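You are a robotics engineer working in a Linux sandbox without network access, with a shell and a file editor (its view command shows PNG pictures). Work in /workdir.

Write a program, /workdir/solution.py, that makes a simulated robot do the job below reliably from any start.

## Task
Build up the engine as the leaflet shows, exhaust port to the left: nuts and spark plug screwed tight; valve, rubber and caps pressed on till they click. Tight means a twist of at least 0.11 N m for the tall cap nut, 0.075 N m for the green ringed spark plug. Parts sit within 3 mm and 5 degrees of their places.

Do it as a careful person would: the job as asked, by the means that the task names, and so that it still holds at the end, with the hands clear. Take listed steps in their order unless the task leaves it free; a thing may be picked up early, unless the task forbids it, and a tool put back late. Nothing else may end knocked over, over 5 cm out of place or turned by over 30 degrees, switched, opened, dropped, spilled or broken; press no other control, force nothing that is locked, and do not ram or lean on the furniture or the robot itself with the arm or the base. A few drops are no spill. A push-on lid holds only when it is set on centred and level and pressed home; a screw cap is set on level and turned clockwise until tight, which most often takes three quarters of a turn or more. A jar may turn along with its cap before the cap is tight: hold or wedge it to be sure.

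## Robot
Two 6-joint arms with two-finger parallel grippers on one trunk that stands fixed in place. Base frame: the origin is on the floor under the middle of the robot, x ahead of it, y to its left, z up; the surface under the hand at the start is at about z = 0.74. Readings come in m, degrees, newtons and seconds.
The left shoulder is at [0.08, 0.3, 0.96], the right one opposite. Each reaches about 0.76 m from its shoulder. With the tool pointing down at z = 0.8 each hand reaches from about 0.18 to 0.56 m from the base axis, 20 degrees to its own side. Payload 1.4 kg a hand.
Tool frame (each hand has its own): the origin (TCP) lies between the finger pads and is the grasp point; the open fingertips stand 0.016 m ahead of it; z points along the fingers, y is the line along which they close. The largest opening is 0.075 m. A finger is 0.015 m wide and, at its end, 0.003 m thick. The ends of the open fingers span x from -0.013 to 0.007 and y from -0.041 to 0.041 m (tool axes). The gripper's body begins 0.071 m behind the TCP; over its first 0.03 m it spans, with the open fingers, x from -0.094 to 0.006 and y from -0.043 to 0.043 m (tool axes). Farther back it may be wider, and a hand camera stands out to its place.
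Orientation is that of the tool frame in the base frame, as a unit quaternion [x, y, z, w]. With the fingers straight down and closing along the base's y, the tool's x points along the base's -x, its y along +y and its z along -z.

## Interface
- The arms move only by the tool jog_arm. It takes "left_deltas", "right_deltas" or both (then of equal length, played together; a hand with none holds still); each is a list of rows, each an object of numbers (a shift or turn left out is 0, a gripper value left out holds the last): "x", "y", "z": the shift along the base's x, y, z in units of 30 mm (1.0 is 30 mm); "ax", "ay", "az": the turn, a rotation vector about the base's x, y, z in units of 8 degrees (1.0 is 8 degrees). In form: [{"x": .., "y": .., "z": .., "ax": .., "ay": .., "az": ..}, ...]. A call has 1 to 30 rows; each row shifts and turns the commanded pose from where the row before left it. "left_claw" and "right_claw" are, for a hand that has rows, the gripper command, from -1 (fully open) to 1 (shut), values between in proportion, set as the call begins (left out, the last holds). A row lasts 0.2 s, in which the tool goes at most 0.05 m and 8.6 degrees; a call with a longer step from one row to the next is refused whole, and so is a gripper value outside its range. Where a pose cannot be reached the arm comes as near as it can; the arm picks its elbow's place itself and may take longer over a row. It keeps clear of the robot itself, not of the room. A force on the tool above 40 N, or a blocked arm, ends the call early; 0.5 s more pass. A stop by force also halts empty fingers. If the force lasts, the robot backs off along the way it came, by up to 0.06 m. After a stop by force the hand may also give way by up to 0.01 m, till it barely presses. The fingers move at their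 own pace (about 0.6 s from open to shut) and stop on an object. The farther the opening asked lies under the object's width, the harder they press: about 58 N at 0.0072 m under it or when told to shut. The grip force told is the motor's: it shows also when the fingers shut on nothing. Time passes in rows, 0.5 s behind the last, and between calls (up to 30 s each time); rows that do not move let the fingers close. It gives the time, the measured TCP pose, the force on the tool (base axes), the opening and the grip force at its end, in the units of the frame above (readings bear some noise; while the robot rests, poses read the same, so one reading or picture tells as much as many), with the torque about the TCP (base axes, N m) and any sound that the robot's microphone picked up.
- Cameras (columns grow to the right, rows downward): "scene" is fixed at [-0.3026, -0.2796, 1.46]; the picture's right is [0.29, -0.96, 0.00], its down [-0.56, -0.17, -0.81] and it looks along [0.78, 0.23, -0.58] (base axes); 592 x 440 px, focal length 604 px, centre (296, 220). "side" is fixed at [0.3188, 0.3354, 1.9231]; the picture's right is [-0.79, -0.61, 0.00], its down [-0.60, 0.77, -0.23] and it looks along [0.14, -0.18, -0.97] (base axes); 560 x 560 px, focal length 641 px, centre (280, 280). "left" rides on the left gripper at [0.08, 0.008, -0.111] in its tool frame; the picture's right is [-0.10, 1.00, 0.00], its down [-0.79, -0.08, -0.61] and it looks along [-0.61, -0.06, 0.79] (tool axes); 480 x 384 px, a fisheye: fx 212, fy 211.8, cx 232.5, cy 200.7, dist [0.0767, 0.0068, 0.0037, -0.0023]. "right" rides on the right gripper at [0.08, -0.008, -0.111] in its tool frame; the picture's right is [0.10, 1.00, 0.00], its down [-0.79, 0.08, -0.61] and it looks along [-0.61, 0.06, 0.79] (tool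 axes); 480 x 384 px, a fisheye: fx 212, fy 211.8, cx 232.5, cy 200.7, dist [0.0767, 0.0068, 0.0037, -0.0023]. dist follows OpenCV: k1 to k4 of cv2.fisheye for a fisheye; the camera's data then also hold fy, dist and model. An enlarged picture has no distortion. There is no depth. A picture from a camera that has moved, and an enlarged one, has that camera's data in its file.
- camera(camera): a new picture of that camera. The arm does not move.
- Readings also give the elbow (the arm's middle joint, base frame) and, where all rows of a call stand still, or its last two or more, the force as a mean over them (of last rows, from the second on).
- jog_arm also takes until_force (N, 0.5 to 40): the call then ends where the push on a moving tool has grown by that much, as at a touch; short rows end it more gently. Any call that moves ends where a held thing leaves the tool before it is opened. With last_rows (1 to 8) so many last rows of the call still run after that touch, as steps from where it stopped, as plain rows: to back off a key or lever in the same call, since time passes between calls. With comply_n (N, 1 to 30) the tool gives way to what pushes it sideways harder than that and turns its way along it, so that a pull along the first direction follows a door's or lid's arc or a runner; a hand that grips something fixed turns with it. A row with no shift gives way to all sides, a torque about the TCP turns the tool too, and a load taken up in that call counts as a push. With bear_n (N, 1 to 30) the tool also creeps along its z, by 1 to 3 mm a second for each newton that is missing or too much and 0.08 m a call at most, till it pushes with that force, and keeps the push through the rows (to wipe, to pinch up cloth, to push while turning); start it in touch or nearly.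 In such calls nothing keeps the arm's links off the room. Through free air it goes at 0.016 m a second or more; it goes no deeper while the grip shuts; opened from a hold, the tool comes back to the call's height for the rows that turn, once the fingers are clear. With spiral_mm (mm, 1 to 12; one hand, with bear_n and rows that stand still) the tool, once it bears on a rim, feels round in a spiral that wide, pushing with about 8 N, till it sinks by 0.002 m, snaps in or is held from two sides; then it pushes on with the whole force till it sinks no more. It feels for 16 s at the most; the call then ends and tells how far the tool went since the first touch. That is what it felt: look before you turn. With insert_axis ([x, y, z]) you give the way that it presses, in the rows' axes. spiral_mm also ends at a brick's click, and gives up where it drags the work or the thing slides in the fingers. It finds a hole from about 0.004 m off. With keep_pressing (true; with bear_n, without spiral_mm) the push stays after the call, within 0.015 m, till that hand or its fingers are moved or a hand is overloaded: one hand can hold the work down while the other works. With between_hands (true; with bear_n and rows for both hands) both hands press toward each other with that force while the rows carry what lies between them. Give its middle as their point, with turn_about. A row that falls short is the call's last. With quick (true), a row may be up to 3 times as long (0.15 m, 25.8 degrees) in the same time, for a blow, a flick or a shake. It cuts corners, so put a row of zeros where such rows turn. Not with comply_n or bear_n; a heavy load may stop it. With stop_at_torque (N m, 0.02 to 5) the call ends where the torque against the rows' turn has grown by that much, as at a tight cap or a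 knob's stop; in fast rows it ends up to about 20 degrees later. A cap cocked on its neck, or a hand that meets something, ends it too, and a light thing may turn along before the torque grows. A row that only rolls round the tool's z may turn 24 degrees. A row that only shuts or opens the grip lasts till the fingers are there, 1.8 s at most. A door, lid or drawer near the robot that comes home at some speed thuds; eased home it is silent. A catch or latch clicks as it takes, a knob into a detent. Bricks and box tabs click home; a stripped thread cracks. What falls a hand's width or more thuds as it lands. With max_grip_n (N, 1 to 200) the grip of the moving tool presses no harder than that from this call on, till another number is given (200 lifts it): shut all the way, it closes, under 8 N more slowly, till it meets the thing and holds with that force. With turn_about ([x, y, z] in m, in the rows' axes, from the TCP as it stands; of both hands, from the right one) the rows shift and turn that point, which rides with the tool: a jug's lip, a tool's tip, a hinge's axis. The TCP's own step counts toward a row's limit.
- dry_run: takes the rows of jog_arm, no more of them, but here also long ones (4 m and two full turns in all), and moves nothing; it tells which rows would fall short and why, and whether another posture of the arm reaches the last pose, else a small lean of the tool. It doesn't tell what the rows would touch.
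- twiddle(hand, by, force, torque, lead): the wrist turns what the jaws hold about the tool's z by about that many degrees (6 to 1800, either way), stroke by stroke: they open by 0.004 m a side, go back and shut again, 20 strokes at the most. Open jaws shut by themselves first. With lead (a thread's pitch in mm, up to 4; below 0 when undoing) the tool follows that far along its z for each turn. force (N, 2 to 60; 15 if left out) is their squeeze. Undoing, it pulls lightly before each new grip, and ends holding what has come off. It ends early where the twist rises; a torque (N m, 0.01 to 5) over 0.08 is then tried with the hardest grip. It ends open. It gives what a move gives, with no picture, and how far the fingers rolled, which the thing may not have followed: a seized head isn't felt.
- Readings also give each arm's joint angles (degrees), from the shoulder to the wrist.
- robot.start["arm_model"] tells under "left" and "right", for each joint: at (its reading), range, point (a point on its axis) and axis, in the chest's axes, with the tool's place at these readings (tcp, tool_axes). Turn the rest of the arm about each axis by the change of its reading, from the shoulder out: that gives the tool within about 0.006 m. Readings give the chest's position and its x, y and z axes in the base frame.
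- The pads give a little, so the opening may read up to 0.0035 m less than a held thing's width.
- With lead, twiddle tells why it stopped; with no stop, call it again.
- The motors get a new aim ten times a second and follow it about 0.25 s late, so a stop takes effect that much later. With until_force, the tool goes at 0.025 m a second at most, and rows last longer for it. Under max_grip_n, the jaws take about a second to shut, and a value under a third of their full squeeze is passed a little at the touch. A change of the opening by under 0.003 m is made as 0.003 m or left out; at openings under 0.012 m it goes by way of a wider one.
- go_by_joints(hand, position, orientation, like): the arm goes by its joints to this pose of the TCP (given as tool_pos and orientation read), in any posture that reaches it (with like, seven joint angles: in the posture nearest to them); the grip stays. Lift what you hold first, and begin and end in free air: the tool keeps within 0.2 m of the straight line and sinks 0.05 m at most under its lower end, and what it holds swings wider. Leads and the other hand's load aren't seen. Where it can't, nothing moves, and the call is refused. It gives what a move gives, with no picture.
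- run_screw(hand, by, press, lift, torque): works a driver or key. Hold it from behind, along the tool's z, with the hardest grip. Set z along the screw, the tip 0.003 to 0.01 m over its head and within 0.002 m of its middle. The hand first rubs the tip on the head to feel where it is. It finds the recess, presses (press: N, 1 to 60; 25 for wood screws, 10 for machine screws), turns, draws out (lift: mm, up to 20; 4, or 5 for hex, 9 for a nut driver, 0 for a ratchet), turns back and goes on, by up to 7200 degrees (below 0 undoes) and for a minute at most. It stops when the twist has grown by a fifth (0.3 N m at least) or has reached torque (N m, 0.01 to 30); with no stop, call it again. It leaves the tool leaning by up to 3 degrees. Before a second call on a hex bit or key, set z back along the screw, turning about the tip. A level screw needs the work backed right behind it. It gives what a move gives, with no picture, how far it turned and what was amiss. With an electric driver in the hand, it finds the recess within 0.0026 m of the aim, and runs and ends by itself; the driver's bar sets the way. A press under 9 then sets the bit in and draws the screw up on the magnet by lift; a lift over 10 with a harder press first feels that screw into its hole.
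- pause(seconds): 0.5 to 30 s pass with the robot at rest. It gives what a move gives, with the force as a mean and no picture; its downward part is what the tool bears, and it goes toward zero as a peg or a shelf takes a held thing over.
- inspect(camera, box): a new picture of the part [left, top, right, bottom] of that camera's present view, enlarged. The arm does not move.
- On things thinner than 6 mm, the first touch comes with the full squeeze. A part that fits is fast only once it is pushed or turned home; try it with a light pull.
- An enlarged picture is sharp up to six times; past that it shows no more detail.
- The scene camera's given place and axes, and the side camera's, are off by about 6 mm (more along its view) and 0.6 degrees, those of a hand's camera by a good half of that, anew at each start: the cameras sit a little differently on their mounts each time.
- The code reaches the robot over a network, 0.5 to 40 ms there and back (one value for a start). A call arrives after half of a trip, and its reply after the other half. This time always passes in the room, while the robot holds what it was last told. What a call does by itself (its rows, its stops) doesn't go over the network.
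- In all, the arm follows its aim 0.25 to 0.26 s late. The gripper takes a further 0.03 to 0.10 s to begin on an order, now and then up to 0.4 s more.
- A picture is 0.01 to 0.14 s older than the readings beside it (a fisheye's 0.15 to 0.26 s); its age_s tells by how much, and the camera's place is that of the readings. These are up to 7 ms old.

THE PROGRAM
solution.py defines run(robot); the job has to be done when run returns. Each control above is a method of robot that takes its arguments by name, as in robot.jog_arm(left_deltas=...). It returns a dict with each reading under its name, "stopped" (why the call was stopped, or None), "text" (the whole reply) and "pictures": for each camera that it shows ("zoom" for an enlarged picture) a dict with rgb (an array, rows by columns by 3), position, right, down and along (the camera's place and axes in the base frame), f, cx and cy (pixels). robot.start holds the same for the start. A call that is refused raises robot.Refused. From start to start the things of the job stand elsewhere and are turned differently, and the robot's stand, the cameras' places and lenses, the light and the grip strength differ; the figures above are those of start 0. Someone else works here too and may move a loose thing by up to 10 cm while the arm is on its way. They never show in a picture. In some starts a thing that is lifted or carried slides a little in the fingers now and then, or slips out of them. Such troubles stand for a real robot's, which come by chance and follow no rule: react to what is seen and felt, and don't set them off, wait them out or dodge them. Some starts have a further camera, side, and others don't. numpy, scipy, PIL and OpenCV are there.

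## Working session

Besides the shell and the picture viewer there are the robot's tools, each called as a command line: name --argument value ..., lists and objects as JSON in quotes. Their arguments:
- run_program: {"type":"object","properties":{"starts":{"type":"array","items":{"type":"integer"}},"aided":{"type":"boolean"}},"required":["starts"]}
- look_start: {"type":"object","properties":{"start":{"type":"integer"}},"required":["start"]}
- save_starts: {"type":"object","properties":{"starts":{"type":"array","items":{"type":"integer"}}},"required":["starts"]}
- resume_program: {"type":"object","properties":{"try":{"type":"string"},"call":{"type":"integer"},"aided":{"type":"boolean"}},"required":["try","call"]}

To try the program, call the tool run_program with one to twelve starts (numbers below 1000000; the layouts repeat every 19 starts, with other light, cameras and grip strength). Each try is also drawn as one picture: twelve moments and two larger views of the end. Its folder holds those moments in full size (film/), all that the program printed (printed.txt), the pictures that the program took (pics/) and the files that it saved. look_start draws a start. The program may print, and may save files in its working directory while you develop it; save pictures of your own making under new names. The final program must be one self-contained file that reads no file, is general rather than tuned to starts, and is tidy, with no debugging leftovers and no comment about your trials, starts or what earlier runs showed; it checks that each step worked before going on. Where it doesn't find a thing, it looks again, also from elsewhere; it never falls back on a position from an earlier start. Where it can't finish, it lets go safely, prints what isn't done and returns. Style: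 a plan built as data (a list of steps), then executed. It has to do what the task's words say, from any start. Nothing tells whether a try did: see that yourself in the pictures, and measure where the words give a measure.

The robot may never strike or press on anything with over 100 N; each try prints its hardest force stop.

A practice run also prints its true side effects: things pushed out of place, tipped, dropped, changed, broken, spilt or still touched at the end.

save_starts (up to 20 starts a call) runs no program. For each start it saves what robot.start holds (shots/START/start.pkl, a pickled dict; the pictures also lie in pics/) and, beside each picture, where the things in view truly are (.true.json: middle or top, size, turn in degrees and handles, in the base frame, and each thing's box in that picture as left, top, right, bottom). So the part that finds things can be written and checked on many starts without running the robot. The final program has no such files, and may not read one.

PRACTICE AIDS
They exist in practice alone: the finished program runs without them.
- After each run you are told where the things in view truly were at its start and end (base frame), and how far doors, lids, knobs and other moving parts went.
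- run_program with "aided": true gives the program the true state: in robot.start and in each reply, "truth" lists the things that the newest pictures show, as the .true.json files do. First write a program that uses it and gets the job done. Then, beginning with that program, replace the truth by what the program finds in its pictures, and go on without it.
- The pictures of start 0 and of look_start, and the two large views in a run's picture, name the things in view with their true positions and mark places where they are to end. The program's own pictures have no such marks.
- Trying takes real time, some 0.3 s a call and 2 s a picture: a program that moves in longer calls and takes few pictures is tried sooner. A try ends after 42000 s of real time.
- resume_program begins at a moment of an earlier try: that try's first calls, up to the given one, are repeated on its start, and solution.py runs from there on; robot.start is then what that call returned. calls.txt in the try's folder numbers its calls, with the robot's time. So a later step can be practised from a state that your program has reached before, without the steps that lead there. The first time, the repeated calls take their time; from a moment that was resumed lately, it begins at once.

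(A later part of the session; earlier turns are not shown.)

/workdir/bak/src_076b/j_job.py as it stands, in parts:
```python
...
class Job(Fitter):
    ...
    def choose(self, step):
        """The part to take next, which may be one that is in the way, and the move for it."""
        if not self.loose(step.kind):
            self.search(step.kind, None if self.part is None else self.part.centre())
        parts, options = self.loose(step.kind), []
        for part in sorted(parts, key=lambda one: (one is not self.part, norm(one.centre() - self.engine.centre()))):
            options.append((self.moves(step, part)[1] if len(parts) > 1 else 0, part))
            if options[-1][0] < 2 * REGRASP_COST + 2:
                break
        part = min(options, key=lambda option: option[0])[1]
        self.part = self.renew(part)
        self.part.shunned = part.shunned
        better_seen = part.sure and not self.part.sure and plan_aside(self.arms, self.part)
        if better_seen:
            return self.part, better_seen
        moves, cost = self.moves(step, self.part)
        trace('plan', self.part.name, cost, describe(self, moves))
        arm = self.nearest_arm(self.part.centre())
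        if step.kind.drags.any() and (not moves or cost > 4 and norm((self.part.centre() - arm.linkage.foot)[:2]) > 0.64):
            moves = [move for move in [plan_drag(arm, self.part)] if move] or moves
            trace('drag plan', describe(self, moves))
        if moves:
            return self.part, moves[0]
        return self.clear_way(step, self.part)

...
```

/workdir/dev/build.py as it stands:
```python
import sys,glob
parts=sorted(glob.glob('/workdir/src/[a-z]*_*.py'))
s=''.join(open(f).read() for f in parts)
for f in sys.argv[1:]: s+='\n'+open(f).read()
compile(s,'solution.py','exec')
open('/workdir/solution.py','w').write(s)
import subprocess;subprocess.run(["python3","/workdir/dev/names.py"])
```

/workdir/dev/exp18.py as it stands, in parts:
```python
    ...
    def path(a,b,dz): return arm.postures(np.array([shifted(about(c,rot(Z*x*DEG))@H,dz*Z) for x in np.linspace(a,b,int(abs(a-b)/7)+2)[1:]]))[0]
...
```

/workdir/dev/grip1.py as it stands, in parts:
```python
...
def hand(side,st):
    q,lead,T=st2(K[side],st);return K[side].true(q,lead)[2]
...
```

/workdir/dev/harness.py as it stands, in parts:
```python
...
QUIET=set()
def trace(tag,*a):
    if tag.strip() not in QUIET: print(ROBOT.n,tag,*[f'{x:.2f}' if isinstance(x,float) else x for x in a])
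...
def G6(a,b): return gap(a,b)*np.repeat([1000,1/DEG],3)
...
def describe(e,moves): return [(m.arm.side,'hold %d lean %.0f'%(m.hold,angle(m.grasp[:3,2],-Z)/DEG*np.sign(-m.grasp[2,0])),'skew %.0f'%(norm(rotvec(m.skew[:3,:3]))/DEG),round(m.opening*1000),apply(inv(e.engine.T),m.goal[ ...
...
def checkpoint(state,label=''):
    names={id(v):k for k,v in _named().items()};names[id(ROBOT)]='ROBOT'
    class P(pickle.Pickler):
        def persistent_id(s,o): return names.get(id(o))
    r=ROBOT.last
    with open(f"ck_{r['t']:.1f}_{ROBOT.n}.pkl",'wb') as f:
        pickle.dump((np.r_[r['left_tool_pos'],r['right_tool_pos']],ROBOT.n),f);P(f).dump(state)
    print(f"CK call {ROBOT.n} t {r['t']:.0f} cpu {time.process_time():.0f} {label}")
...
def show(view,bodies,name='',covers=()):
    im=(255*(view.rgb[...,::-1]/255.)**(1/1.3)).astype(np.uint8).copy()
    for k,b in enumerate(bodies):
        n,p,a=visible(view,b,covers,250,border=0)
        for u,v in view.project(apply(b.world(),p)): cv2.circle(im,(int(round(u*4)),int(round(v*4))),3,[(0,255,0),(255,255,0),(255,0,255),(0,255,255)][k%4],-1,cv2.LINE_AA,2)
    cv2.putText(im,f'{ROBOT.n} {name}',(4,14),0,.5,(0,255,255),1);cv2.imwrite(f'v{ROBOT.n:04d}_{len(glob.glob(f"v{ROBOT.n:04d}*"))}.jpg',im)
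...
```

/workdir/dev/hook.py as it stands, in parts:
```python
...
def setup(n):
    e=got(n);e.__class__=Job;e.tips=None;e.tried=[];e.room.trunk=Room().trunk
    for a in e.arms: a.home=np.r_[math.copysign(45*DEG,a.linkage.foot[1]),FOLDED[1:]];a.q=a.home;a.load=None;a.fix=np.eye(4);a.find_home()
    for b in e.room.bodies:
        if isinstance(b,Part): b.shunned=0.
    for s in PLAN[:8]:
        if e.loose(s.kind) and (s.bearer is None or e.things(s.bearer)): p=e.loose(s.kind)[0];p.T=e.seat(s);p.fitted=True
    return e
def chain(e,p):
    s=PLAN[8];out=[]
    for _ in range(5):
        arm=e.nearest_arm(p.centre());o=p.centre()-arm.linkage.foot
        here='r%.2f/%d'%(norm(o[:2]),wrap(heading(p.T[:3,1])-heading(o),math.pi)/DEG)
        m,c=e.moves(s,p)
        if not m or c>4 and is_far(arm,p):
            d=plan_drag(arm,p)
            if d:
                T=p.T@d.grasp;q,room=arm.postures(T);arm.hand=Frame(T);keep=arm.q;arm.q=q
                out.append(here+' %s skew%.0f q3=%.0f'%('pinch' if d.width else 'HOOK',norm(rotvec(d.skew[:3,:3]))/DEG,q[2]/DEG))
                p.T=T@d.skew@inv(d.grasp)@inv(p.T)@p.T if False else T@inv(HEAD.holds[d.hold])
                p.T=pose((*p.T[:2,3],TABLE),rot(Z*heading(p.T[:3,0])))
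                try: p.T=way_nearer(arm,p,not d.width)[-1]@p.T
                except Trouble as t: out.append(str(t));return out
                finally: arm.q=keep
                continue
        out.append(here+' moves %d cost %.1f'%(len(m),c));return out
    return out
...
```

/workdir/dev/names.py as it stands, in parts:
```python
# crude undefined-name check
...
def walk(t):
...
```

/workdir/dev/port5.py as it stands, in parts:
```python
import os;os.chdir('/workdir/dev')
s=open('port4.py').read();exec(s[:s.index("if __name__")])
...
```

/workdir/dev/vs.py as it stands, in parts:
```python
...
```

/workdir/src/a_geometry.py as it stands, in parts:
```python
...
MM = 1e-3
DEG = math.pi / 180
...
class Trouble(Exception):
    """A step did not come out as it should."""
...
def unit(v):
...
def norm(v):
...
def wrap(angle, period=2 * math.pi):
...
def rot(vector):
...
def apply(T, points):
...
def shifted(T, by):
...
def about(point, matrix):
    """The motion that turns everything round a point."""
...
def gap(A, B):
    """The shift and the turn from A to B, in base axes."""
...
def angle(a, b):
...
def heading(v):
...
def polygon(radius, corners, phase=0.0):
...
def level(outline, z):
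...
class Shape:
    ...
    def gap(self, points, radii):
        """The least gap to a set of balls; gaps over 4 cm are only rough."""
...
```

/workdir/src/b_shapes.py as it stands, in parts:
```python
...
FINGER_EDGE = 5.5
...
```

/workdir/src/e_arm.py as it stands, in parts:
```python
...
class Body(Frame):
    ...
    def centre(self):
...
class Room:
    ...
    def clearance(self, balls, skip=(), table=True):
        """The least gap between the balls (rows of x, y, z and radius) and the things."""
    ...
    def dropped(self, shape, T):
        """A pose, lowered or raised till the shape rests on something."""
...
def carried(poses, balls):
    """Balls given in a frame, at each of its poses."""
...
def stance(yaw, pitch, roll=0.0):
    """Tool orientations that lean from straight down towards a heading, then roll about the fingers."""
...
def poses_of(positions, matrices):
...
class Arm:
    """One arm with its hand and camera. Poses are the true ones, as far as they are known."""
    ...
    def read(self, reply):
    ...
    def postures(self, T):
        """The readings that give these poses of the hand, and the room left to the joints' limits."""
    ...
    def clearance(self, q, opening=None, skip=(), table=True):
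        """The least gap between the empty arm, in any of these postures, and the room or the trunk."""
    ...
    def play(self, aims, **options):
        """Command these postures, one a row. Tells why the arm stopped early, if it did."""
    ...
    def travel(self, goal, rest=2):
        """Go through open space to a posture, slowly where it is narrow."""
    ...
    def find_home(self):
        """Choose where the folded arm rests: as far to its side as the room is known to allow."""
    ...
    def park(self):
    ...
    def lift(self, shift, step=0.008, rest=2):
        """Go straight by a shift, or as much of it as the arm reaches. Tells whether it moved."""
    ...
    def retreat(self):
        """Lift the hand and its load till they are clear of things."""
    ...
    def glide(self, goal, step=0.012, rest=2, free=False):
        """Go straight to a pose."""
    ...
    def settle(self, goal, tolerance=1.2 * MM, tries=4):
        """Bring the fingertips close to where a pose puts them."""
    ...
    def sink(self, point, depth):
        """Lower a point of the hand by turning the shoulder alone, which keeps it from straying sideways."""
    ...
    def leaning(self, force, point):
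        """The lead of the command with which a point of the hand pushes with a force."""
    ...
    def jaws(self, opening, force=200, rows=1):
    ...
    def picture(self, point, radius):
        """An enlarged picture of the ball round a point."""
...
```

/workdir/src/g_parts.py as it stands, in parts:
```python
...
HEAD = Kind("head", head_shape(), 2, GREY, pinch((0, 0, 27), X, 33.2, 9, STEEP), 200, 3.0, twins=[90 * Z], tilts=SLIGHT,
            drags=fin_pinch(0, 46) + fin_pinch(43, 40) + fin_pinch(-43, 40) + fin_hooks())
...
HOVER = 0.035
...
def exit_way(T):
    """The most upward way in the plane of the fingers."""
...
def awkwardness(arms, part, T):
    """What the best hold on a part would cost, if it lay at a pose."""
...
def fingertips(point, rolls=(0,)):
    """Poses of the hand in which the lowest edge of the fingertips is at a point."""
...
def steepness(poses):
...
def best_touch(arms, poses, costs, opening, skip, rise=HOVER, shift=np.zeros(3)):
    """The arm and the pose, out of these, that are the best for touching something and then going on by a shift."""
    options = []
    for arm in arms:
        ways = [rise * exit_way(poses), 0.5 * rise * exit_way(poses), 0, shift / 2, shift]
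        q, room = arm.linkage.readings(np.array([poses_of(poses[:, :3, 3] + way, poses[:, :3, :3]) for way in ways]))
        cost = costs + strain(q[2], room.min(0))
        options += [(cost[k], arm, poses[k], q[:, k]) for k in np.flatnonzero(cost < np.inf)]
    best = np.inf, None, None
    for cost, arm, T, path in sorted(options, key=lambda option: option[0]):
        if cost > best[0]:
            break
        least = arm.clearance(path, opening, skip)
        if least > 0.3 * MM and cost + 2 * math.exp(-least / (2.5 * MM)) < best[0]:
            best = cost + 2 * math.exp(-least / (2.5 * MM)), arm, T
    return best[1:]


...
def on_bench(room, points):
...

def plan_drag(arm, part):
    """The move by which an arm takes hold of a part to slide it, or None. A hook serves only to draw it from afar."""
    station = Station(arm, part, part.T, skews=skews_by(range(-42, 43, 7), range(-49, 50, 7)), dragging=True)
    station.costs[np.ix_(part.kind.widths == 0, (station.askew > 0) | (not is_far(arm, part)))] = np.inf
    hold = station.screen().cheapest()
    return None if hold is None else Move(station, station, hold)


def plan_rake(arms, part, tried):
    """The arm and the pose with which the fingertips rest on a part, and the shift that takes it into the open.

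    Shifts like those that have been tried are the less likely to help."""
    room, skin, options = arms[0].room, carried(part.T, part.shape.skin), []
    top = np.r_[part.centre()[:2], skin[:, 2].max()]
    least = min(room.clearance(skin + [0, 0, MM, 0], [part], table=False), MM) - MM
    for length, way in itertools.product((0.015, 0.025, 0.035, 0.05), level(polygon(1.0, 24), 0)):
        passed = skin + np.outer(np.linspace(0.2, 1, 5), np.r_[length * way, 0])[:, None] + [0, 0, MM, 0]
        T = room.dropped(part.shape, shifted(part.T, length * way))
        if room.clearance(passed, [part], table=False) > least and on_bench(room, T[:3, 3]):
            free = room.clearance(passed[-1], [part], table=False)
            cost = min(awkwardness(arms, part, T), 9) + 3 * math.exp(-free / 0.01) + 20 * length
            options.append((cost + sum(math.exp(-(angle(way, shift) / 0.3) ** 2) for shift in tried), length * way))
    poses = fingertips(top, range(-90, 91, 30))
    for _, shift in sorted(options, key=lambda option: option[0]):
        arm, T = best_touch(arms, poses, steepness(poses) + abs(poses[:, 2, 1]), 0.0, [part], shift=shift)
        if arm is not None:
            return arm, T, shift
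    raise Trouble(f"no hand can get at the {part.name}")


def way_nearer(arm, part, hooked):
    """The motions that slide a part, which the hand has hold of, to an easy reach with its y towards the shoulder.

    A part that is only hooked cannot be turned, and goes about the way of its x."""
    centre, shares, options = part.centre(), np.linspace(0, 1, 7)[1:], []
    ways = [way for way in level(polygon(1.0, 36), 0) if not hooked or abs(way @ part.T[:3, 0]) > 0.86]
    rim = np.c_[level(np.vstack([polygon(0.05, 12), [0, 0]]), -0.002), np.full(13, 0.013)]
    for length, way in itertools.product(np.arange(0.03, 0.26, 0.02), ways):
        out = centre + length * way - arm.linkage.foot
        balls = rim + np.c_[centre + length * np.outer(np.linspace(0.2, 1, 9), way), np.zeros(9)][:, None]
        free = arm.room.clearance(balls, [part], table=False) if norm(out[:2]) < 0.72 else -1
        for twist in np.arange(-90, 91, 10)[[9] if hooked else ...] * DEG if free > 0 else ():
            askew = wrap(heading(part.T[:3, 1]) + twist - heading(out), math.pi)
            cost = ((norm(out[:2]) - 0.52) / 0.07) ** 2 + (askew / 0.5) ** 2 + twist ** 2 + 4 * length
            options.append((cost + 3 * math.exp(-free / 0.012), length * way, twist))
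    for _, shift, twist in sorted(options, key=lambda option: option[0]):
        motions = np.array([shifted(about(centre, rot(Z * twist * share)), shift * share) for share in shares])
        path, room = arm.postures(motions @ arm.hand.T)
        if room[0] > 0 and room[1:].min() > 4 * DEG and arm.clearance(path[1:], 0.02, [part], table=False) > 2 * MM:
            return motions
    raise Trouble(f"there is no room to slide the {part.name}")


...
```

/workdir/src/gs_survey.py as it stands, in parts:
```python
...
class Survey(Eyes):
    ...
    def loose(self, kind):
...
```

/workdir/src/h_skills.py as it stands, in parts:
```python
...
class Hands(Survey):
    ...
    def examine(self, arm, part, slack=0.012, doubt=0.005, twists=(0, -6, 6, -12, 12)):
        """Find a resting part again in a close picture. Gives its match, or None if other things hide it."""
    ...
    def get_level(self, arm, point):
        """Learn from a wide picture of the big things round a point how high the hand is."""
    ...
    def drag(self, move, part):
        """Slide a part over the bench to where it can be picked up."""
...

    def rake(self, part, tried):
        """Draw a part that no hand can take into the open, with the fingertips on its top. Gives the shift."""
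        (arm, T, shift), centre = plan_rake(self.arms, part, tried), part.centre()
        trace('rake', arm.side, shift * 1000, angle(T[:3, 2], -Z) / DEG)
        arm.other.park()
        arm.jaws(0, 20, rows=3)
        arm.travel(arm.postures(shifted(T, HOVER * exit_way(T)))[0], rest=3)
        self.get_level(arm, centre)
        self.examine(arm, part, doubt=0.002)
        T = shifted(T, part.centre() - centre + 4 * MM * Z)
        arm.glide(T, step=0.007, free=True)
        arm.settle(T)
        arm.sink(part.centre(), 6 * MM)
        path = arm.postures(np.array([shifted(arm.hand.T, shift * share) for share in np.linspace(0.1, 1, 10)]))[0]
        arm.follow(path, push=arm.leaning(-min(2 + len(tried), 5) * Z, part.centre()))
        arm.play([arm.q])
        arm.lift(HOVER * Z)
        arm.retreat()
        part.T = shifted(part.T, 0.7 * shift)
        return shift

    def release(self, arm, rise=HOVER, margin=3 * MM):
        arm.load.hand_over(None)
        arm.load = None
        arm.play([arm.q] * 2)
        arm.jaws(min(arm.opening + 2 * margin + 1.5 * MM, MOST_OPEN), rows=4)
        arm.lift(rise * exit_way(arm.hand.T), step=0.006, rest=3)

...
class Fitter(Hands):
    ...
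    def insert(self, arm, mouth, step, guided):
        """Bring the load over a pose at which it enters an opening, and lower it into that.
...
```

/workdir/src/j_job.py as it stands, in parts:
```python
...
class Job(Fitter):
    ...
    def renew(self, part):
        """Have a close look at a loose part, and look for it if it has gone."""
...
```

```bash
cd /workdir; cp bak/src_076b/g_parts.py bak/src_076b/j_job.py src/; cat > /tmp/e1.py <<'EOF'
import sys;sys.path.insert(0,'/workdir/dev');from sub import *
cut('src/g_parts.py','def plan_rake(','def way_nearer(','''def hooks(part):
    """Poses in which the shut fingers lie across an outer fin of the head, their tips behind it, and what each costs."""
    R = stance(*(a.ravel() * DEG for a in np.meshgrid(np.arange(-30, 31, 10) + [[0], [180]], range(42, 70, 3), range(-60, 61, 15))))
    past, side = np.minimum(17 / np.abs(R[:, 0, 2]), -15 / R[:, 2, 2]), np.clip(4 * R[:, 2, 1], -1, 1)
    edge = np.c_[np.full(len(R), FINGER_EDGE), -side * (2.8 + 0.175 * past), 16 - past]
    crest = np.sign(R[:, :1, 2]) * -41.5 * X + 32 * Z
    slope = -R[:, 2, 2] - 0.175 * np.abs(R[:, 2, 1])
    return part.T @ poses_of((crest - (R @ edge[..., None])[..., 0]) * MM, R), 1 / slope + 2 * R[:, 1, 2] ** 2


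def plan_rake(arms, part, tried):
    """The arm and the pose with which the fingertips rest on a part, and the shift that takes it into the open; or None.

    The head is too heavy for that, and is drawn by a fin. Shifts like those that have been tried are the less likely to help."""
    room, skin, options = arms[0].room, carried(part.T, part.shape.skin), []
    poses = fingertips(np.r_[part.centre()[:2], skin[:, 2].max()], range(-90, 91, 30))
    costs, lengths, ways = steepness(poses) + abs(poses[:, 2, 1]), (0.015, 0.025, 0.035, 0.05), level(polygon(1.0, 24), 0)
    if part.kind is HEAD:
        (poses, costs), lengths, ways = hooks(part), np.arange(0.025, 0.16, 0.01), ways[np.abs(ways @ part.T[:3, 0]) > 0.85]
    least = min(room.clearance(skin + [0, 0, MM, 0], [part], table=False), MM) - MM
    for length, way in itertools.product(lengths, ways):
        passed = skin + np.outer(np.linspace(0.2, 1, 5), np.r_[length * way, 0])[:, None] + [0, 0, MM, 0]
        T = room.dropped(part.shape, shifted(part.T, length * way))
        if room.clearance(passed, [part], table=False) > least and on_bench(room, T[:3, 3]):
            free = room.clearance(passed[-1], [part], table=False)
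            cost = min(awkwardness(arms, part, T), 9) + 3 * math.exp(-free / 0.01) + 20 * length + 60 * remoteness(arms, T)
            options.append((cost + sum(math.exp(-(angle(way, shift) / 0.3) ** 2) for shift in tried), length * way))
    for _, shift in sorted(options, key=lambda option: option[0]):
        backward = np.where((poses[:, :3, 2] @ shift < 0) | (part.kind is not HEAD), 0, np.inf)
        arm, T = best_touch(arms, poses, costs + backward, 0.0, [part], shift=shift)
        if arm is not None:
            return arm, T, shift
    return None


''')
sub('src/g_parts.py','''def plan_drag(arm, part):''','''def remoteness(arms, T):
    """How far a pose is beyond the easy reach of the arms."""
    return max(min(norm((T[:3, 3] - arm.linkage.foot)[:2]) for arm in arms) - 0.64, 0)


def plan_drag(arm, part):''')
sub('src/j_job.py',"(not moves or cost > 4 and norm((self.part.centre() - arm.linkage.foot)[:2]) > 0.64)","(not moves or cost > 4 and remoteness(self.arms, self.part.T))")
EOF
python3 /tmp/e1.py; cd dev; cat > hk3.py <<'EOF'
exec(open('hook.py').read().split('for n in map')[0])
for n,yaw in ((3,0),(3,20),(3,-20),(15,0),(17,0),(11,0),(0,0),(6,90),(0,30)):
    e=setup(n);p=e.loose(HEAD)[0];p.T=about(p.centre(),rot(Z*yaw*DEG))@p.T;t0=time.time();r=plan_rake(e.arms,p,[])
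    o=p.centre()-e.arms[0].linkage.foot;here='r%.2f/%d'%(norm(o[:2]),wrap(heading(p.T[:3,1])-heading(o),math.pi)/DEG)
    if r:
        arm,T,s=r;q,room=arm.postures(T);print(n,here,'lean %.0f tilt %.0f'%(angle(T[:3,2],-Z)/DEG,np.degrees(np.arcsin(T[2,1]))),q/DEG,s*1000,'%.0fs'%(time.time()-t0),end=' ')
        p.T=shifted(p.T,s)
    else: print(n,here,None,end=' ')
    print(chain(e,p))
EOF
sed -i 's/is_far(arm,p)/remoteness(e.arms,p.T)/; s/way_nearer(arm,p,not d.width)/way_nearer(arm,p)/' hook.py; python3 hk3.py
```

```text
3 r0.74/-69 lean 63 tilt -51 [ -7.58  81.    44.79  -3.37  68.51 -69.48] [-108.25  -62.5     0.  ] 18s ['r0.64/-63 pinch skew7 q3=53', 'r0.61/-20 moves 1 cost 0.3']
3 r0.74/-49 lean 63 tilt -51 [ -6.39  85.74  35.46  -0.29  78.39 -63.98] [-134.23  -77.5     0.  ] 16s ['r0.62/-41 moves 1 cost 0.9']
3 r0.74/-89 lean 60 tilt -49 [ -3.7   81.73  41.37   0.63  81.   -63.09] [-62.79 -16.82   0.  ] 13s ['r0.68/-87 pinch skew36 q3=49', 'r0.60/-31 moves 1 cost 0.3']
15 r0.68/81 lean 45 tilt 0 [-9.6  67.22 56.4   8.57 96.85  5.27] [-149.72   40.12    0.  ] 20s ['r0.52/80 moves 1 cost 0.7']
17 r0.72/45 lean 54 tilt 44 [ -0.37  77.07  45.6    7.05 113.87  77.38] [-21.65  12.5    0.  ] 14s ['r0.70/44 pinch skew7 q3=48', 'r0.58/10 moves 1 cost 0.6']
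11 r0.74/10 None ['r0.74/10 pinch skew36 q3=41', 'r0.61/0 moves 1 cost 0.1']
0 r0.74/24 None ['r0.74/24 pinch skew7 q3=34', 'r0.69/21 moves 1 cost 1.2']
6 r0.74/76 lean 57 tilt 47 [-18.45  78.45  45.5    1.43 100.48  68.82] [-101.42   27.18    0.  ] 13s ['r0.64/77 pinch skew14 q3=50', 'r0.59/12 moves 1 cost 0.4']
0 r0.74/54 lean 60 tilt 49 [ -2.49  78.48  46.56  -3.86 105.44  71.38] [-72.44  19.41   0.  ] 16s ['r0.67/52 pinch skew0 q3=49', 'r0.60/0 moves 1 cost 0.2']
```

```bash
cd /workdir; cat > /tmp/e1.py <<'EOF'
import sys;sys.path.insert(0,'/workdir/dev');from sub import *
sub('src/g_parts.py',"ways = [rise * exit_way(poses), 0.5 * rise * exit_way(poses), 0, shift / 2, shift]","ways = [rise * Z, 0.5 * rise * Z, 0, shift / 2, shift]")
cut('src/h_skills.py','    def rake(','    def release(','''    def rake(self, part, arm, T, shift, force):
        """Set the fingertips on a part, in a pose of the hand, and draw it along by a shift while they push down."""
        centre = part.centre()
        trace('rake', arm.side, shift * 1000, angle(T[:3, 2], -Z) / DEG)
        arm.other.park()
        arm.jaws(0, 20, rows=3)
        arm.travel(arm.postures(shifted(T, HOVER * Z))[0], rest=3)
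        self.get_level(arm, centre)
        if (self.examine(arm, part, doubt=0.002) or 1) < 0.42:
            raise Trouble(f"the {part.name} is not where it was")
        T = shifted(T, part.centre() - centre + 4 * MM * Z)
        arm.glide(T, step=0.007, free=True)
        if part.kind is not HEAD:
            arm.settle(T)
        trace('rake at', G6(T, arm.hand.T))
        arm.sink(T[:3, 3], gap(T, arm.hand.T)[2] + 6 * MM)
        trace('rake down', G6(T, arm.hand.T))
        shares = np.linspace(0, 1, max(round(norm(shift) / 0.006), 10) + 1)
        path = arm.postures(np.array([shifted(arm.hand.T, shift * share) for share in shares]))[0]
        push = 0.7 * part.kind.weight * unit(shift) - force * Z
        arm.follow(path, push=arm.leaning(push, T[:3, 3]))
        trace('raked', G6(shifted(T, shift), arm.hand.T))
        arm.play([arm.q])
        arm.lift(HOVER * Z)
        arm.retreat()
        part.T = shifted(part.T, 0.7 * shift)

''')
EOF
python3 /tmp/e1.py; cd dev; cat > x1.py <<'EOF'
def upgrade(e):
    for b in e.room.bodies:
        if isinstance(b,Part) and not hasattr(b,'sure'): b.sure=True
def shots(e,tag,point,arm=None):
    for cam in ('side','scene'):
        if cam in ROBOT.start0:
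            P=ROBOT.start0[cam];d=point-P['position'];u=np.array([d@P['right'],d@P['down']])/(d@P['along'])*P['f']+[P['cx'],P['cy']]
            r=ROBOT.inspect(camera=cam,box=[u[0]-45,u[1]-45,u[0]+45,u[1]+45]);cv2.imwrite(f'v{ROBOT.n:04d}_0.jpg',cv2.resize(r['pictures']['zoom']['rgb'][...,::-1],(480,480)))
    if arm: show(arm.picture(apply(arm.hand.T,[0,0,.012]),.03),[],tag)
def script(robot,e):
    QUIET.update(['cand','found','mount'])
    ROBOT.start0={}
    p=e.renew(e.loose(HEAD)[0]);checkpoint(e,'seen')
    arm,T,shift=plan_rake(e.arms,p,[]);before=p.centre()
    follow=arm.follow
    def spy(path,*a,**k):
        if 'push' in k: shots(e,'before',None,arm)
        follow(path,*a,**k)
        if 'push' in k: shots(e,'after',None,arm)
    arm.follow=spy
    e.rake(p,arm,T,shift,8);del arm.follow
    p=e.renew(p);print('moved',(p.centre()-before)*1000,'of',shift*1000)
EOF
python3 build.py harness.py x1.py
```

```text
undefined SNAP in restore
unused __getattr__
unused pack
```

resume_program --try "076_start98" --call 760

```text
start 98: the program crashed; ended at 954 s after 11 calls; force stops 0; side effects: none; picture: runs/077_start98/film.png
truly, at the start (base frame, m): base gasket middle [0.545, 0.183, 0.755], turned -135.0 degrees; copper head gasket middle [0.629, 0.268, 0.755], turned -135.0 degrees; finned barrel middle [0.611, 0.067, 0.777], turned 57.0 degrees; cylinder head middle [0.796, 0.238, 0.756], turned 16.0 degrees; hollow dowel middle [0.53, 0.286, 0.748], turned -59.0 degrees; hollow dowel middle [0.425, -0.334, 0.748], turned -166.0 degrees; thick washer middle [0.412, 0.118, 0.756], turned -135.0 degrees; thick washer middle [0.377, 0.083, 0.756], turned -135.0 degrees; thick washer middle [0.342, 0.047, 0.756], turned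 -135.0 degrees; thick washer middle [0.306, 0.012, 0.756], turned -135.0 degrees; tall cap nut middle [0.476, 0.084, 0.754], turned 12.0 degrees; tall cap nut middle [0.377, 0.161, 0.747], turned -179.0 degrees; tall cap nut middle [0.371, 0.018, 0.761], turned -135.0 degrees; tall cap nut middle [0.294, 0.071, 0.747], turned 97.0 degrees; green ringed spark plug middle [0.469, -0.172, 0.756], turned -149.0 degrees; plug cap middle [0.373, -0.232, 0.75], turned 113.0 degrees
truly, at the end (base frame, m): base gasket middle [0.495, -0.057, 0.833], turned 134.0 degrees; copper head gasket middle [0.495, -0.056, 0.898], turned -136.0 degrees; finned barrel middle [0.503, -0.049, 0.86], turned -135.0 degrees; cylinder head middle [0.796, 0.238, 0.756], turned 16.0 degrees; hollow dowel middle [0.495, -0.016, 0.835], turned -83.0 degrees; hollow dowel middle [0.495, -0.098, 0.835], turned -175.0 degrees; thick washer middle [0.412, 0.118, 0.756], turned -135.0 degrees; thick washer middle [0.377, 0.083, 0.756], turned -135.0 degrees; thick washer middle [0.342, 0.047, 0.756], turned -135.0 degrees; thick washer middle [0.306, 0.012, 0.756], turned -135.0 degrees; tall cap nut middle [0.476, 0.084, 0.754], turned 12.0 degrees; tall cap nut middle [0.377, 0.161, 0.747], turned -179.0 degrees; tall cap nut middle [0.371, 0.018, 0.761], turned -135.0 degrees; tall cap nut middle [0.294, 0.071, 0.747], turned 97.0 degrees; green ringed spark plug middle [0.469, -0.172, 0.756], turned -149.0 degrees; plug cap middle [0.373, -0.232, 0.75], turned 113.0 degrees
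Traceback (most recent call last):
  File "solution.py", line 3753, in run
    try: script(ROBOT,STATE)
         ~~~~~~^^^^^^^^^^^^^
  File "solution.py", line 3818, in script
    e.rake(p,arm,T,shift,8);del arm.follow
    ~~~~~~^^^^^^^^^^^^^^^^^
  File "solution.py", line 2895, in rake
    self.get_level(arm, centre)
    ~~~~~~~~~~~~~~^^^^^^^^^^^^^
  File "solution.py", line 3776, in g
    if 'ROBOT' in globals() and not globals().get('OFFLINE'): snap(name,self,(a,k))
                                                              ~~~~^^^^^^^^^^^^^^^^^
  File "solution.py", line 3771, in snap
    b=io.BytesIO();P(b).dump((e,args))
                   ~~~~~~~~~^^^^^^^^^^
AttributeError: Can't get local object 'script.<locals>.spy'

During handling of the above exception, another exception occurred:

Traceback (most recent call last):
  File "solution.py", line 3756, in run
    if STATE is not None: checkpoint(STATE,'crash')
                          ~~~~~~~~~~^^^^^^^^^^^^^^^
  File "solution.py", line 3719, in checkpoint
    pickle.dump((np.r_[r['left_tool_pos'],r['right_tool_pos']],ROBOT.n),f);P(f).dump(state)
                                                                           ~~~~~~~~~^^^^^^^
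AttributeError: Can't get local object 'script.<locals>.spy'
```

```bash
cd /workdir/dev; cat > x1.py <<'EOF'
def upgrade(e):
    for b in e.room.bodies:
        if isinstance(b,Part) and not hasattr(b,'sure'): b.sure=True
def shots(tag,arm): show(arm.picture(apply(arm.hand.T,[0,0,.012]),.04),[],tag)
follow0=Arm.follow
def spy(arm,path,*a,**k):
    if 'push' in k: shots('before',arm)
    follow0(arm,path,*a,**k)
    if 'push' in k: shots('after',arm)
Arm.follow=spy
def script(robot,e):
    QUIET.update(['cand','found','mount'])
    p=e.renew(e.loose(HEAD)[0])
    arm,T,shift=plan_rake(e.arms,p,[]);before=p.centre()
    e.rake(p,arm,T,shift,8)
    p=e.renew(p);print('moved',(p.centre()-before)*1000,'of',shift*1000)
EOF
python3 build.py harness.py x1.py; rm -rf ../runs/077_start98/ck_*
```

```text
undefined SNAP in restore
unused __getattr__
unused pack
```

resume_program --try "076_start98" --call 760

```text
start 98: the program ran to its end; ended at 963 s after 17 calls; force stops 0; side effects: engine head is still touched; picture: runs/078_start98/film.png
truly, at the start (base frame, m): base gasket middle [0.545, 0.183, 0.755], turned -135.0 degrees; copper head gasket middle [0.629, 0.268, 0.755], turned -135.0 degrees; finned barrel middle [0.611, 0.067, 0.777], turned 57.0 degrees; cylinder head middle [0.796, 0.238, 0.756], turned 16.0 degrees; hollow dowel middle [0.53, 0.286, 0.748], turned -59.0 degrees; hollow dowel middle [0.425, -0.334, 0.748], turned -166.0 degrees; thick washer middle [0.412, 0.118, 0.756], turned -135.0 degrees; thick washer middle [0.377, 0.083, 0.756], turned -135.0 degrees; thick washer middle [0.342, 0.047, 0.756], turned -135.0 degrees; thick washer middle [0.306, 0.012, 0.756], turned -135.0 degrees; tall cap nut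 middle [0.476, 0.084, 0.754], turned 12.0 degrees; tall cap nut middle [0.377, 0.161, 0.747], turned -179.0 degrees; tall cap nut middle [0.371, 0.018, 0.761], turned -135.0 degrees; tall cap nut middle [0.294, 0.071, 0.747], turned 97.0 degrees; green ringed spark plug middle [0.469, -0.172, 0.756], turned -149.0 degrees; plug cap middle [0.373, -0.232, 0.75], turned 113.0 degrees
truly, at the end (base frame, m): copper head gasket middle [0.495, -0.056, 0.898], turned -136.0 degrees; finned barrel middle [0.503, -0.049, 0.86], turned -135.0 degrees; cylinder head middle [0.693, 0.191, 0.756], turned 19.0 degrees; thick washer middle [0.412, 0.118, 0.756], turned -135.0 degrees; thick washer middle [0.377, 0.083, 0.756], turned -135.0 degrees; thick washer middle [0.342, 0.047, 0.756], turned -135.0 degrees; thick washer middle [0.306, 0.012, 0.756], turned -135.0 degrees; tall cap nut middle [0.476, 0.084, 0.754], turned 12.0 degrees; tall cap nut middle [0.377, 0.161, 0.747], turned -179.0 degrees; tall cap nut middle [0.371, 0.018, 0.761], turned -135.0 degrees; tall cap nut middle [0.294, 0.071, 0.747], turned 97.0 degrees; green ringed spark plug middle [0.469, -0.172, 0.756], turned -149.0 degrees; plug cap middle [0.373, -0.232, 0.75], turned 113.0 degrees; reed valve middle [0.434, -0.117, 0.824], turned 45.0 degrees; inlet rubber middle [0.434, -0.117, 0.851], turned -152.0 degrees; oil filler cap middle [0.388, -0.147, 0.83], turned -39.0 degrees
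<run_path>.Trouble: the left arm was stopped: stopped in row 25 (left hand): the arm was blocked (hand on something outside); the commanded pose is now the measured one
CK call 777 t 963 cpu 22 crash
```

```bash
cd /workdir/runs; cut -c1-200 078_start98/log.txt | tail -22; cd ../dev; python3 vs.py 078_start98 760-800 4 0.7
```

```text
772 level [0. 0. 0. 0. 0. 0.]
773 examine head 0.92 [ 1.54  1.66 -1.42  0.13  0.16  0.03]
774 rake at [-1.13 -2.7  -0.35  0.11  0.11  0.05]
775   sink 5.65 short 2.44
775 rake down [-2.14 -2.5  -4.36  0.17  0.19  0.11]
Traceback (most recent call last):
  File "solution.py", line 3753, in run
    try: script(ROBOT,STATE)
         ~~~~~~^^^^^^^^^^^^^
  File "solution.py", line 3812, in script
    e.rake(p,arm,T,shift,8)
    ~~~~~~^^^^^^^^^^^^^^^^^
  File "solution.py", line 2908, in rake
    arm.follow(path, push=arm.leaning(push, T[:3, 3]))
    ~~~~~~~~~~^^^^^^^^^^^^^^^^^^^^^^^^^^^^^^^^^^^^^^^^
  File "solution.py", line 3805, in spy
    follow0(arm,path,*a,**k)
    ~~~~~~~^^^^^^^^^^^^^^^^^
  File "solution.py", line 1339, in follow
    raise Trouble(f"the {self.side} arm was stopped: {trouble}")
<run_path>.Trouble: the left arm was stopped: stopped in row 25 (left hand): the arm was blocked (hand on something outside); the commanded pose is now the measured one
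CK call 777 t 963 cpu 22 crash
```

View /tmp/a.png

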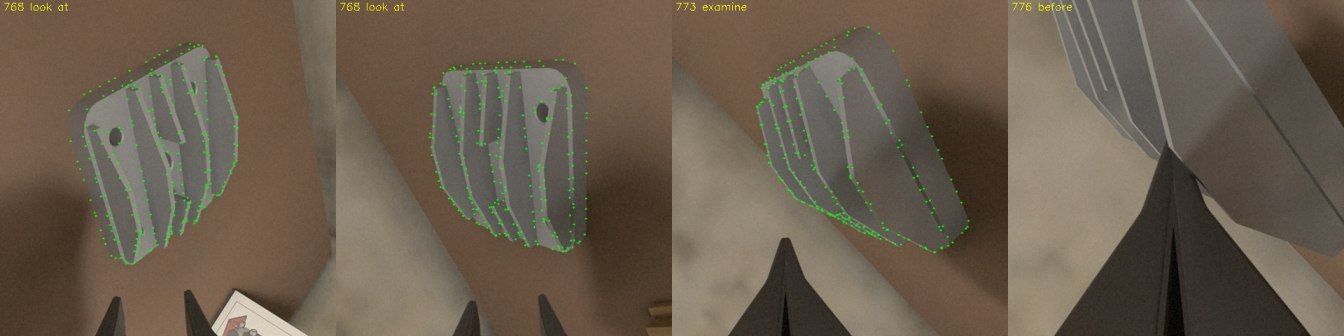

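```bash
cd /workdir; cat > /tmp/e1.py <<'EOF'
import sys;sys.path.insert(0,'/workdir/dev');from sub import *
sub('src/h_skills.py','''        shares = np.linspace(0, 1, max(round(norm(shift) / 0.006), 10) + 1)
        path = arm.postures(np.array([shifted(arm.hand.T, shift * share) for share in shares]))[0]
        push = 0.7 * part.kind.weight * unit(shift) - force * Z
        arm.follow(path, push=arm.leaning(push, T[:3, 3]))
''','''        shares = np.r_[np.linspace(0, 1, max(round(norm(shift) / 0.008), 10)), 1, 1, 1]
        path = arm.postures(np.array([shifted(arm.hand.T, shift * share) for share in shares]))[0]
        lead = arm.leaning(0.7 * part.kind.weight * unit(shift) - force * Z, T[:3, 3])
        arm.follow(path, rest=1, push=np.outer(np.r_[np.ones(len(path) - 1), 0.3], lead))
''')
sub('src/g_parts.py','''    least = min(room.clearance(skin + [0, 0, MM, 0], [part], table=False), MM) - MM
''','''    if best_touch(arms, poses, costs, 0.0, [part])[0] is None:
        return None
    least = min(room.clearance(skin + [0, 0, MM, 0], [part], table=False), MM) - MM
''')
EOF
python3 /tmp/e1.py; cd runs; grep -E "^CK" 075_start87/log.txt | sed -n 12,24p; ls 075_start87/ck_* | wc -l; awk '$1>=730 && $1<=860' 075_start87/log.txt | grep -E "plan|grip|look at|dragged" | cut -c1-150
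```

```text
CK call 461 t 530 cpu 88 done 5 dowel
CK call 518 t 587 cpu 95 placed base gasket
CK call 520 t 587 cpu 95 done 6 base gasket
CK call 674 t 801 cpu 161 placed barrel
CK call 676 t 801 cpu 161 done 7 barrel
CK call 729 t 858 cpu 165 placed head gasket
CK call 731 t 858 cpu 165 done 8 head gasket
CK call 760 t 902 cpu 168 trouble
CK call 782 t 933 cpu 170 trouble
CK call 935 t 1120 cpu 186 placed head
CK call 937 t 1120 cpu 186 done 9 head
CK call 978 t 1177 cpu 194 placed washer
CK call 980 t 1177 cpu 194 done 10 washer
42
739 look at head (array([-0.59,  0.62,  0.21,  0.1 ,  0.21,  0.03]), 1.01)
739 plan head inf []
739 drag plan [('left', 'hold 48 lean 57', 'skew 21', 17, [-0.42, 0.02, 0.0], 1.0)]
758 grip 0.00 of 3.00 0.30 [ 2.96 -0.45  6.73 -0.24 -0.43 -0.63]
767 look at head (array([ 6.  , -0.97,  3.57, -0.11, -0.53,  5.79]), 1.06)
767 plan head inf []
767 drag plan [('left', 'hold 107 lean 54', 'skew 28', 25, [-0.44, 0.02, 0.02], 0.9)]
780 grip 0.00 of 3.00 42.40 [ 3.55 -5.65  5.86 -2.03 -1.05 -0.17]
789 look at head (array([19.16,  7.43,  2.27,  0.03, -0.37, 20.92]), 1.06)
789 plan head inf []
789 drag plan [('left', 'hold 107 lean 58', 'skew 25', 25, [-0.45, 0.03, 0.02], 0.9)]
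809 grip 2.50 of 3.00 54.50 [ 1.88  1.51 -0.3   0.31 -0.77  0.58]
811 dragged 2.90 [ 3.65  4.49  1.96  0.7  -0.13  0.3 ]
821 look at head (array([10.53,  7.45,  2.46, -0.04, -0.54,  3.34]), 1.06)
821 plan head inf []
821 drag plan [('left', 'hold 95 lean 54', 'skew 0', 17, [-0.31, 0.02, 0.0], 1.0)]
840 grip 2.70 of 3.00 22.90 [-0.69  0.42 -0.55  1.08 -0.9   0.91]
842 dragged 2.70 [ 2.05  5.14  0.71 -0.09 -0.24  1.03]
852 look at head (array([ 4.24,  6.22,  1.4 , -0.04, -0.59,  1.43]), 1.04)
852 plan head 4.61 [('left', 'hold 12 lean 48', 'skew 21', 47, [0.0, 0.0, 0.16], 1.0)]
852 drag plan [('left', 'hold 93 lean 48', 'skew 0', 17, [-0.29, 0.02, 0.0], 1.0)]
```

```bash
cd /workdir; cat > /tmp/e1.py <<'EOF'
import sys;sys.path.insert(0,'/workdir/dev');from sub import *
EOF
cd dev; cat > x2.py <<'EOF'
def upgrade(e):
    for b in e.room.bodies:
        if isinstance(b,Part) and not hasattr(b,'sure'): b.sure=True
    for a in e.arms:
        if not hasattr(a,'home'): a.find_home()
    if not hasattr(e.room,'clicks'): e.room.clicks=0
    e.raked=[]
def shots(tag,arm): show(arm.picture(apply(arm.hand.T,[0,0,.012]),.025),[],tag)
jaws0=Arm.jaws
def jaws(arm,opening,force=200,rows=1):
    if opening==0 and rows==7:
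        T=arm.hand.T;shots('open',arm)
        for o in (7,5,3,1):
            jaws0(arm,o*MM,200,5);trace('ladder',o,arm.opening*1000,arm.reply[arm.side+'_grasp_force'],G6(T,arm.hand.T));shots(str(o),arm)
        return
    return jaws0(arm,opening,force,rows)
Arm.jaws=jaws
def script(robot,e):
    QUIET.update(['cand','found','mount','step'])
    p=e.renew(e.loose(HEAD)[0]);before=p.centre()
    m=plan_drag(e.arms[0],p);trace('plan',describe(e,[m]))
    e.drag(m,p)
    p=e.renew(p);print('moved',(p.centre()-before)*1000)
EOF
python3 build.py harness.py x2.py
```

```text
undefined SNAP in restore
unused plan_rake
unused __getattr__
unused pack
```

resume_program --try "075_start87" --call 731

```text
start 87: the program ran to its end; ended at 905 s after 34 calls; force stops 0; side effects: none; picture: runs/079_start87/film.png
truly, at the start (base frame, m): base gasket middle [0.545, 0.182, 0.755], turned -135.0 degrees; copper head gasket middle [0.631, 0.266, 0.755], turned -135.0 degrees; finned barrel middle [0.638, 0.054, 0.777], turned 82.0 degrees; cylinder head middle [0.807, 0.23, 0.756], turned -84.0 degrees; hollow dowel middle [0.443, 0.21, 0.748], turned -46.0 degrees; hollow dowel middle [0.26, -0.03, 0.756], turned -85.0 degrees; thick washer middle [0.412, 0.118, 0.756], turned -135.0 degrees; thick washer middle [0.377, 0.083, 0.756], turned -135.0 degrees; thick washer middle [0.342, 0.047, 0.756], turned -135.0 degrees; thick washer middle [0.306, 0.012, 0.756], turned -135.0 degrees; tall cap nut middle [0.461, 0.061, 0.754], turned 119.0 degrees; tall cap nut middle [0.354, 0.139, 0.747], turned -13.0 degrees; tall cap nut middle [0.374, -0.022, 0.754], turned -112.0 degrees; tall cap nut middle [0.23, -0.099, 0.747], turned 80.0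 degrees; green ringed spark plug middle [0.29, -0.294, 0.791], turned -121.0 degrees; plug cap middle [0.276, -0.196, 0.75], turned -126.0 degrees
truly, at the end (base frame, m): base gasket middle [0.495, -0.057, 0.833], turned -136.0 degrees; copper head gasket middle [0.494, -0.056, 0.898], turned -135.0 degrees; finned barrel middle [0.502, -0.049, 0.86], turned -135.0 degrees; cylinder head middle [0.809, 0.237, 0.756], turned -92.0 degrees; hollow dowel middle [0.495, -0.016, 0.835], turned -81.0 degrees; hollow dowel middle [0.495, -0.098, 0.835], turned -145.0 degrees; thick washer middle [0.412, 0.118, 0.756], turned -135.0 degrees; thick washer middle [0.377, 0.083, 0.756], turned -135.0 degrees; thick washer middle [0.342, 0.047, 0.756], turned -135.0 degrees; thick washer middle [0.306, 0.012, 0.756], turned -135.0 degrees; tall cap nut middle [0.461, 0.061, 0.754], turned 119.0 degrees; tall cap nut middle [0.354, 0.139, 0.747], turned -13.0 degrees; tall cap nut middle [0.374, -0.022, 0.754], turned -112.0 degrees; tall cap nut middle [0.23, -0.099, 0.747], turned 80.0 degrees; green ringed spark plug middle [0.29, -0.294, 0.791], turned -121.0 degrees; plug cap middle [0.276, -0.196, 0.75], turned -126.0 degrees
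<run_path>.Trouble: the left arm was stopped: stopped in row 5 (left hand): the held thing left the tool; the commanded pose is now the measured one
CK call 765 t 905 cpu 3 crash
```

```bash
cd /workdir/runs; cut -c1-200 079_start87/log.txt | grep -v settle | tail -22; cd ../dev; python3 vs.py 079_start87 748-800 4 0.7
```

```text
748 examine head 0.78 [ 0.44  0.01 -0.21 -0.03  0.03  0.07]
756 ladder 7 6.70 0.30 [-0.   -0.1  -0.22 -0.08  0.04  0.05]
758 ladder 5 6.70 0.10 [-0.1  -0.1  -0.43 -0.07  0.07  0.05]
760 ladder 3 4.60 9.50 [ 1.41 -0.71  2.01 -0.05 -0.48 -0.04]
762 ladder 1 4.30 8.40 [ 1.77 -1.2   2.04 -0.14 -0.57 -0.14]
763 grip 4.30 of 3.00 8.40 [ 1.59 -0.94  2.91 -0.01 -0.29 -0.67]
764 examine head 0.77 [ 3.68  0.7   0.25 -0.05 -0.08  5.04]
764 drag [-0.5   0.87  0.  ] [-124.97  216.56    0.     -0.     -0.    -30.  ] 37
Traceback (most recent call last):
  File "solution.py", line 3755, in run
    try: script(ROBOT,STATE)
         ~~~~~~^^^^^^^^^^^^^
  File "solution.py", line 3821, in script
    e.drag(m,p)
    ~~~~~~^^^^^
  File "solution.py", line 2881, in drag
    arm.follow(path, push=np.outer(np.linspace(1, 0.5, len(path)), arm.leaning(0.7 * part.kind.weight * pull, poses[0, :3, 3])))
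    ~~~~~~~~~~^^^^^^^^^^^^^^^^^^^^^^^^^^^^^^^^^^^^^^^^^^^^^^^^^^^^^^^^^^^^^^^^^^^^^^^^^^^^^^^^^^^^^^^^^^^^^^^^^^^^^^^^^^^^^^^^^^
  File "solution.py", line 1339, in follow
    raise Trouble(f"the {self.side} arm was stopped: {trouble}")
<run_path>.Trouble: the left arm was stopped: stopped in row 5 (left hand): the held thing left the tool; the commanded pose is now the measured one
CK call 765 t 905 cpu 3 crash
```

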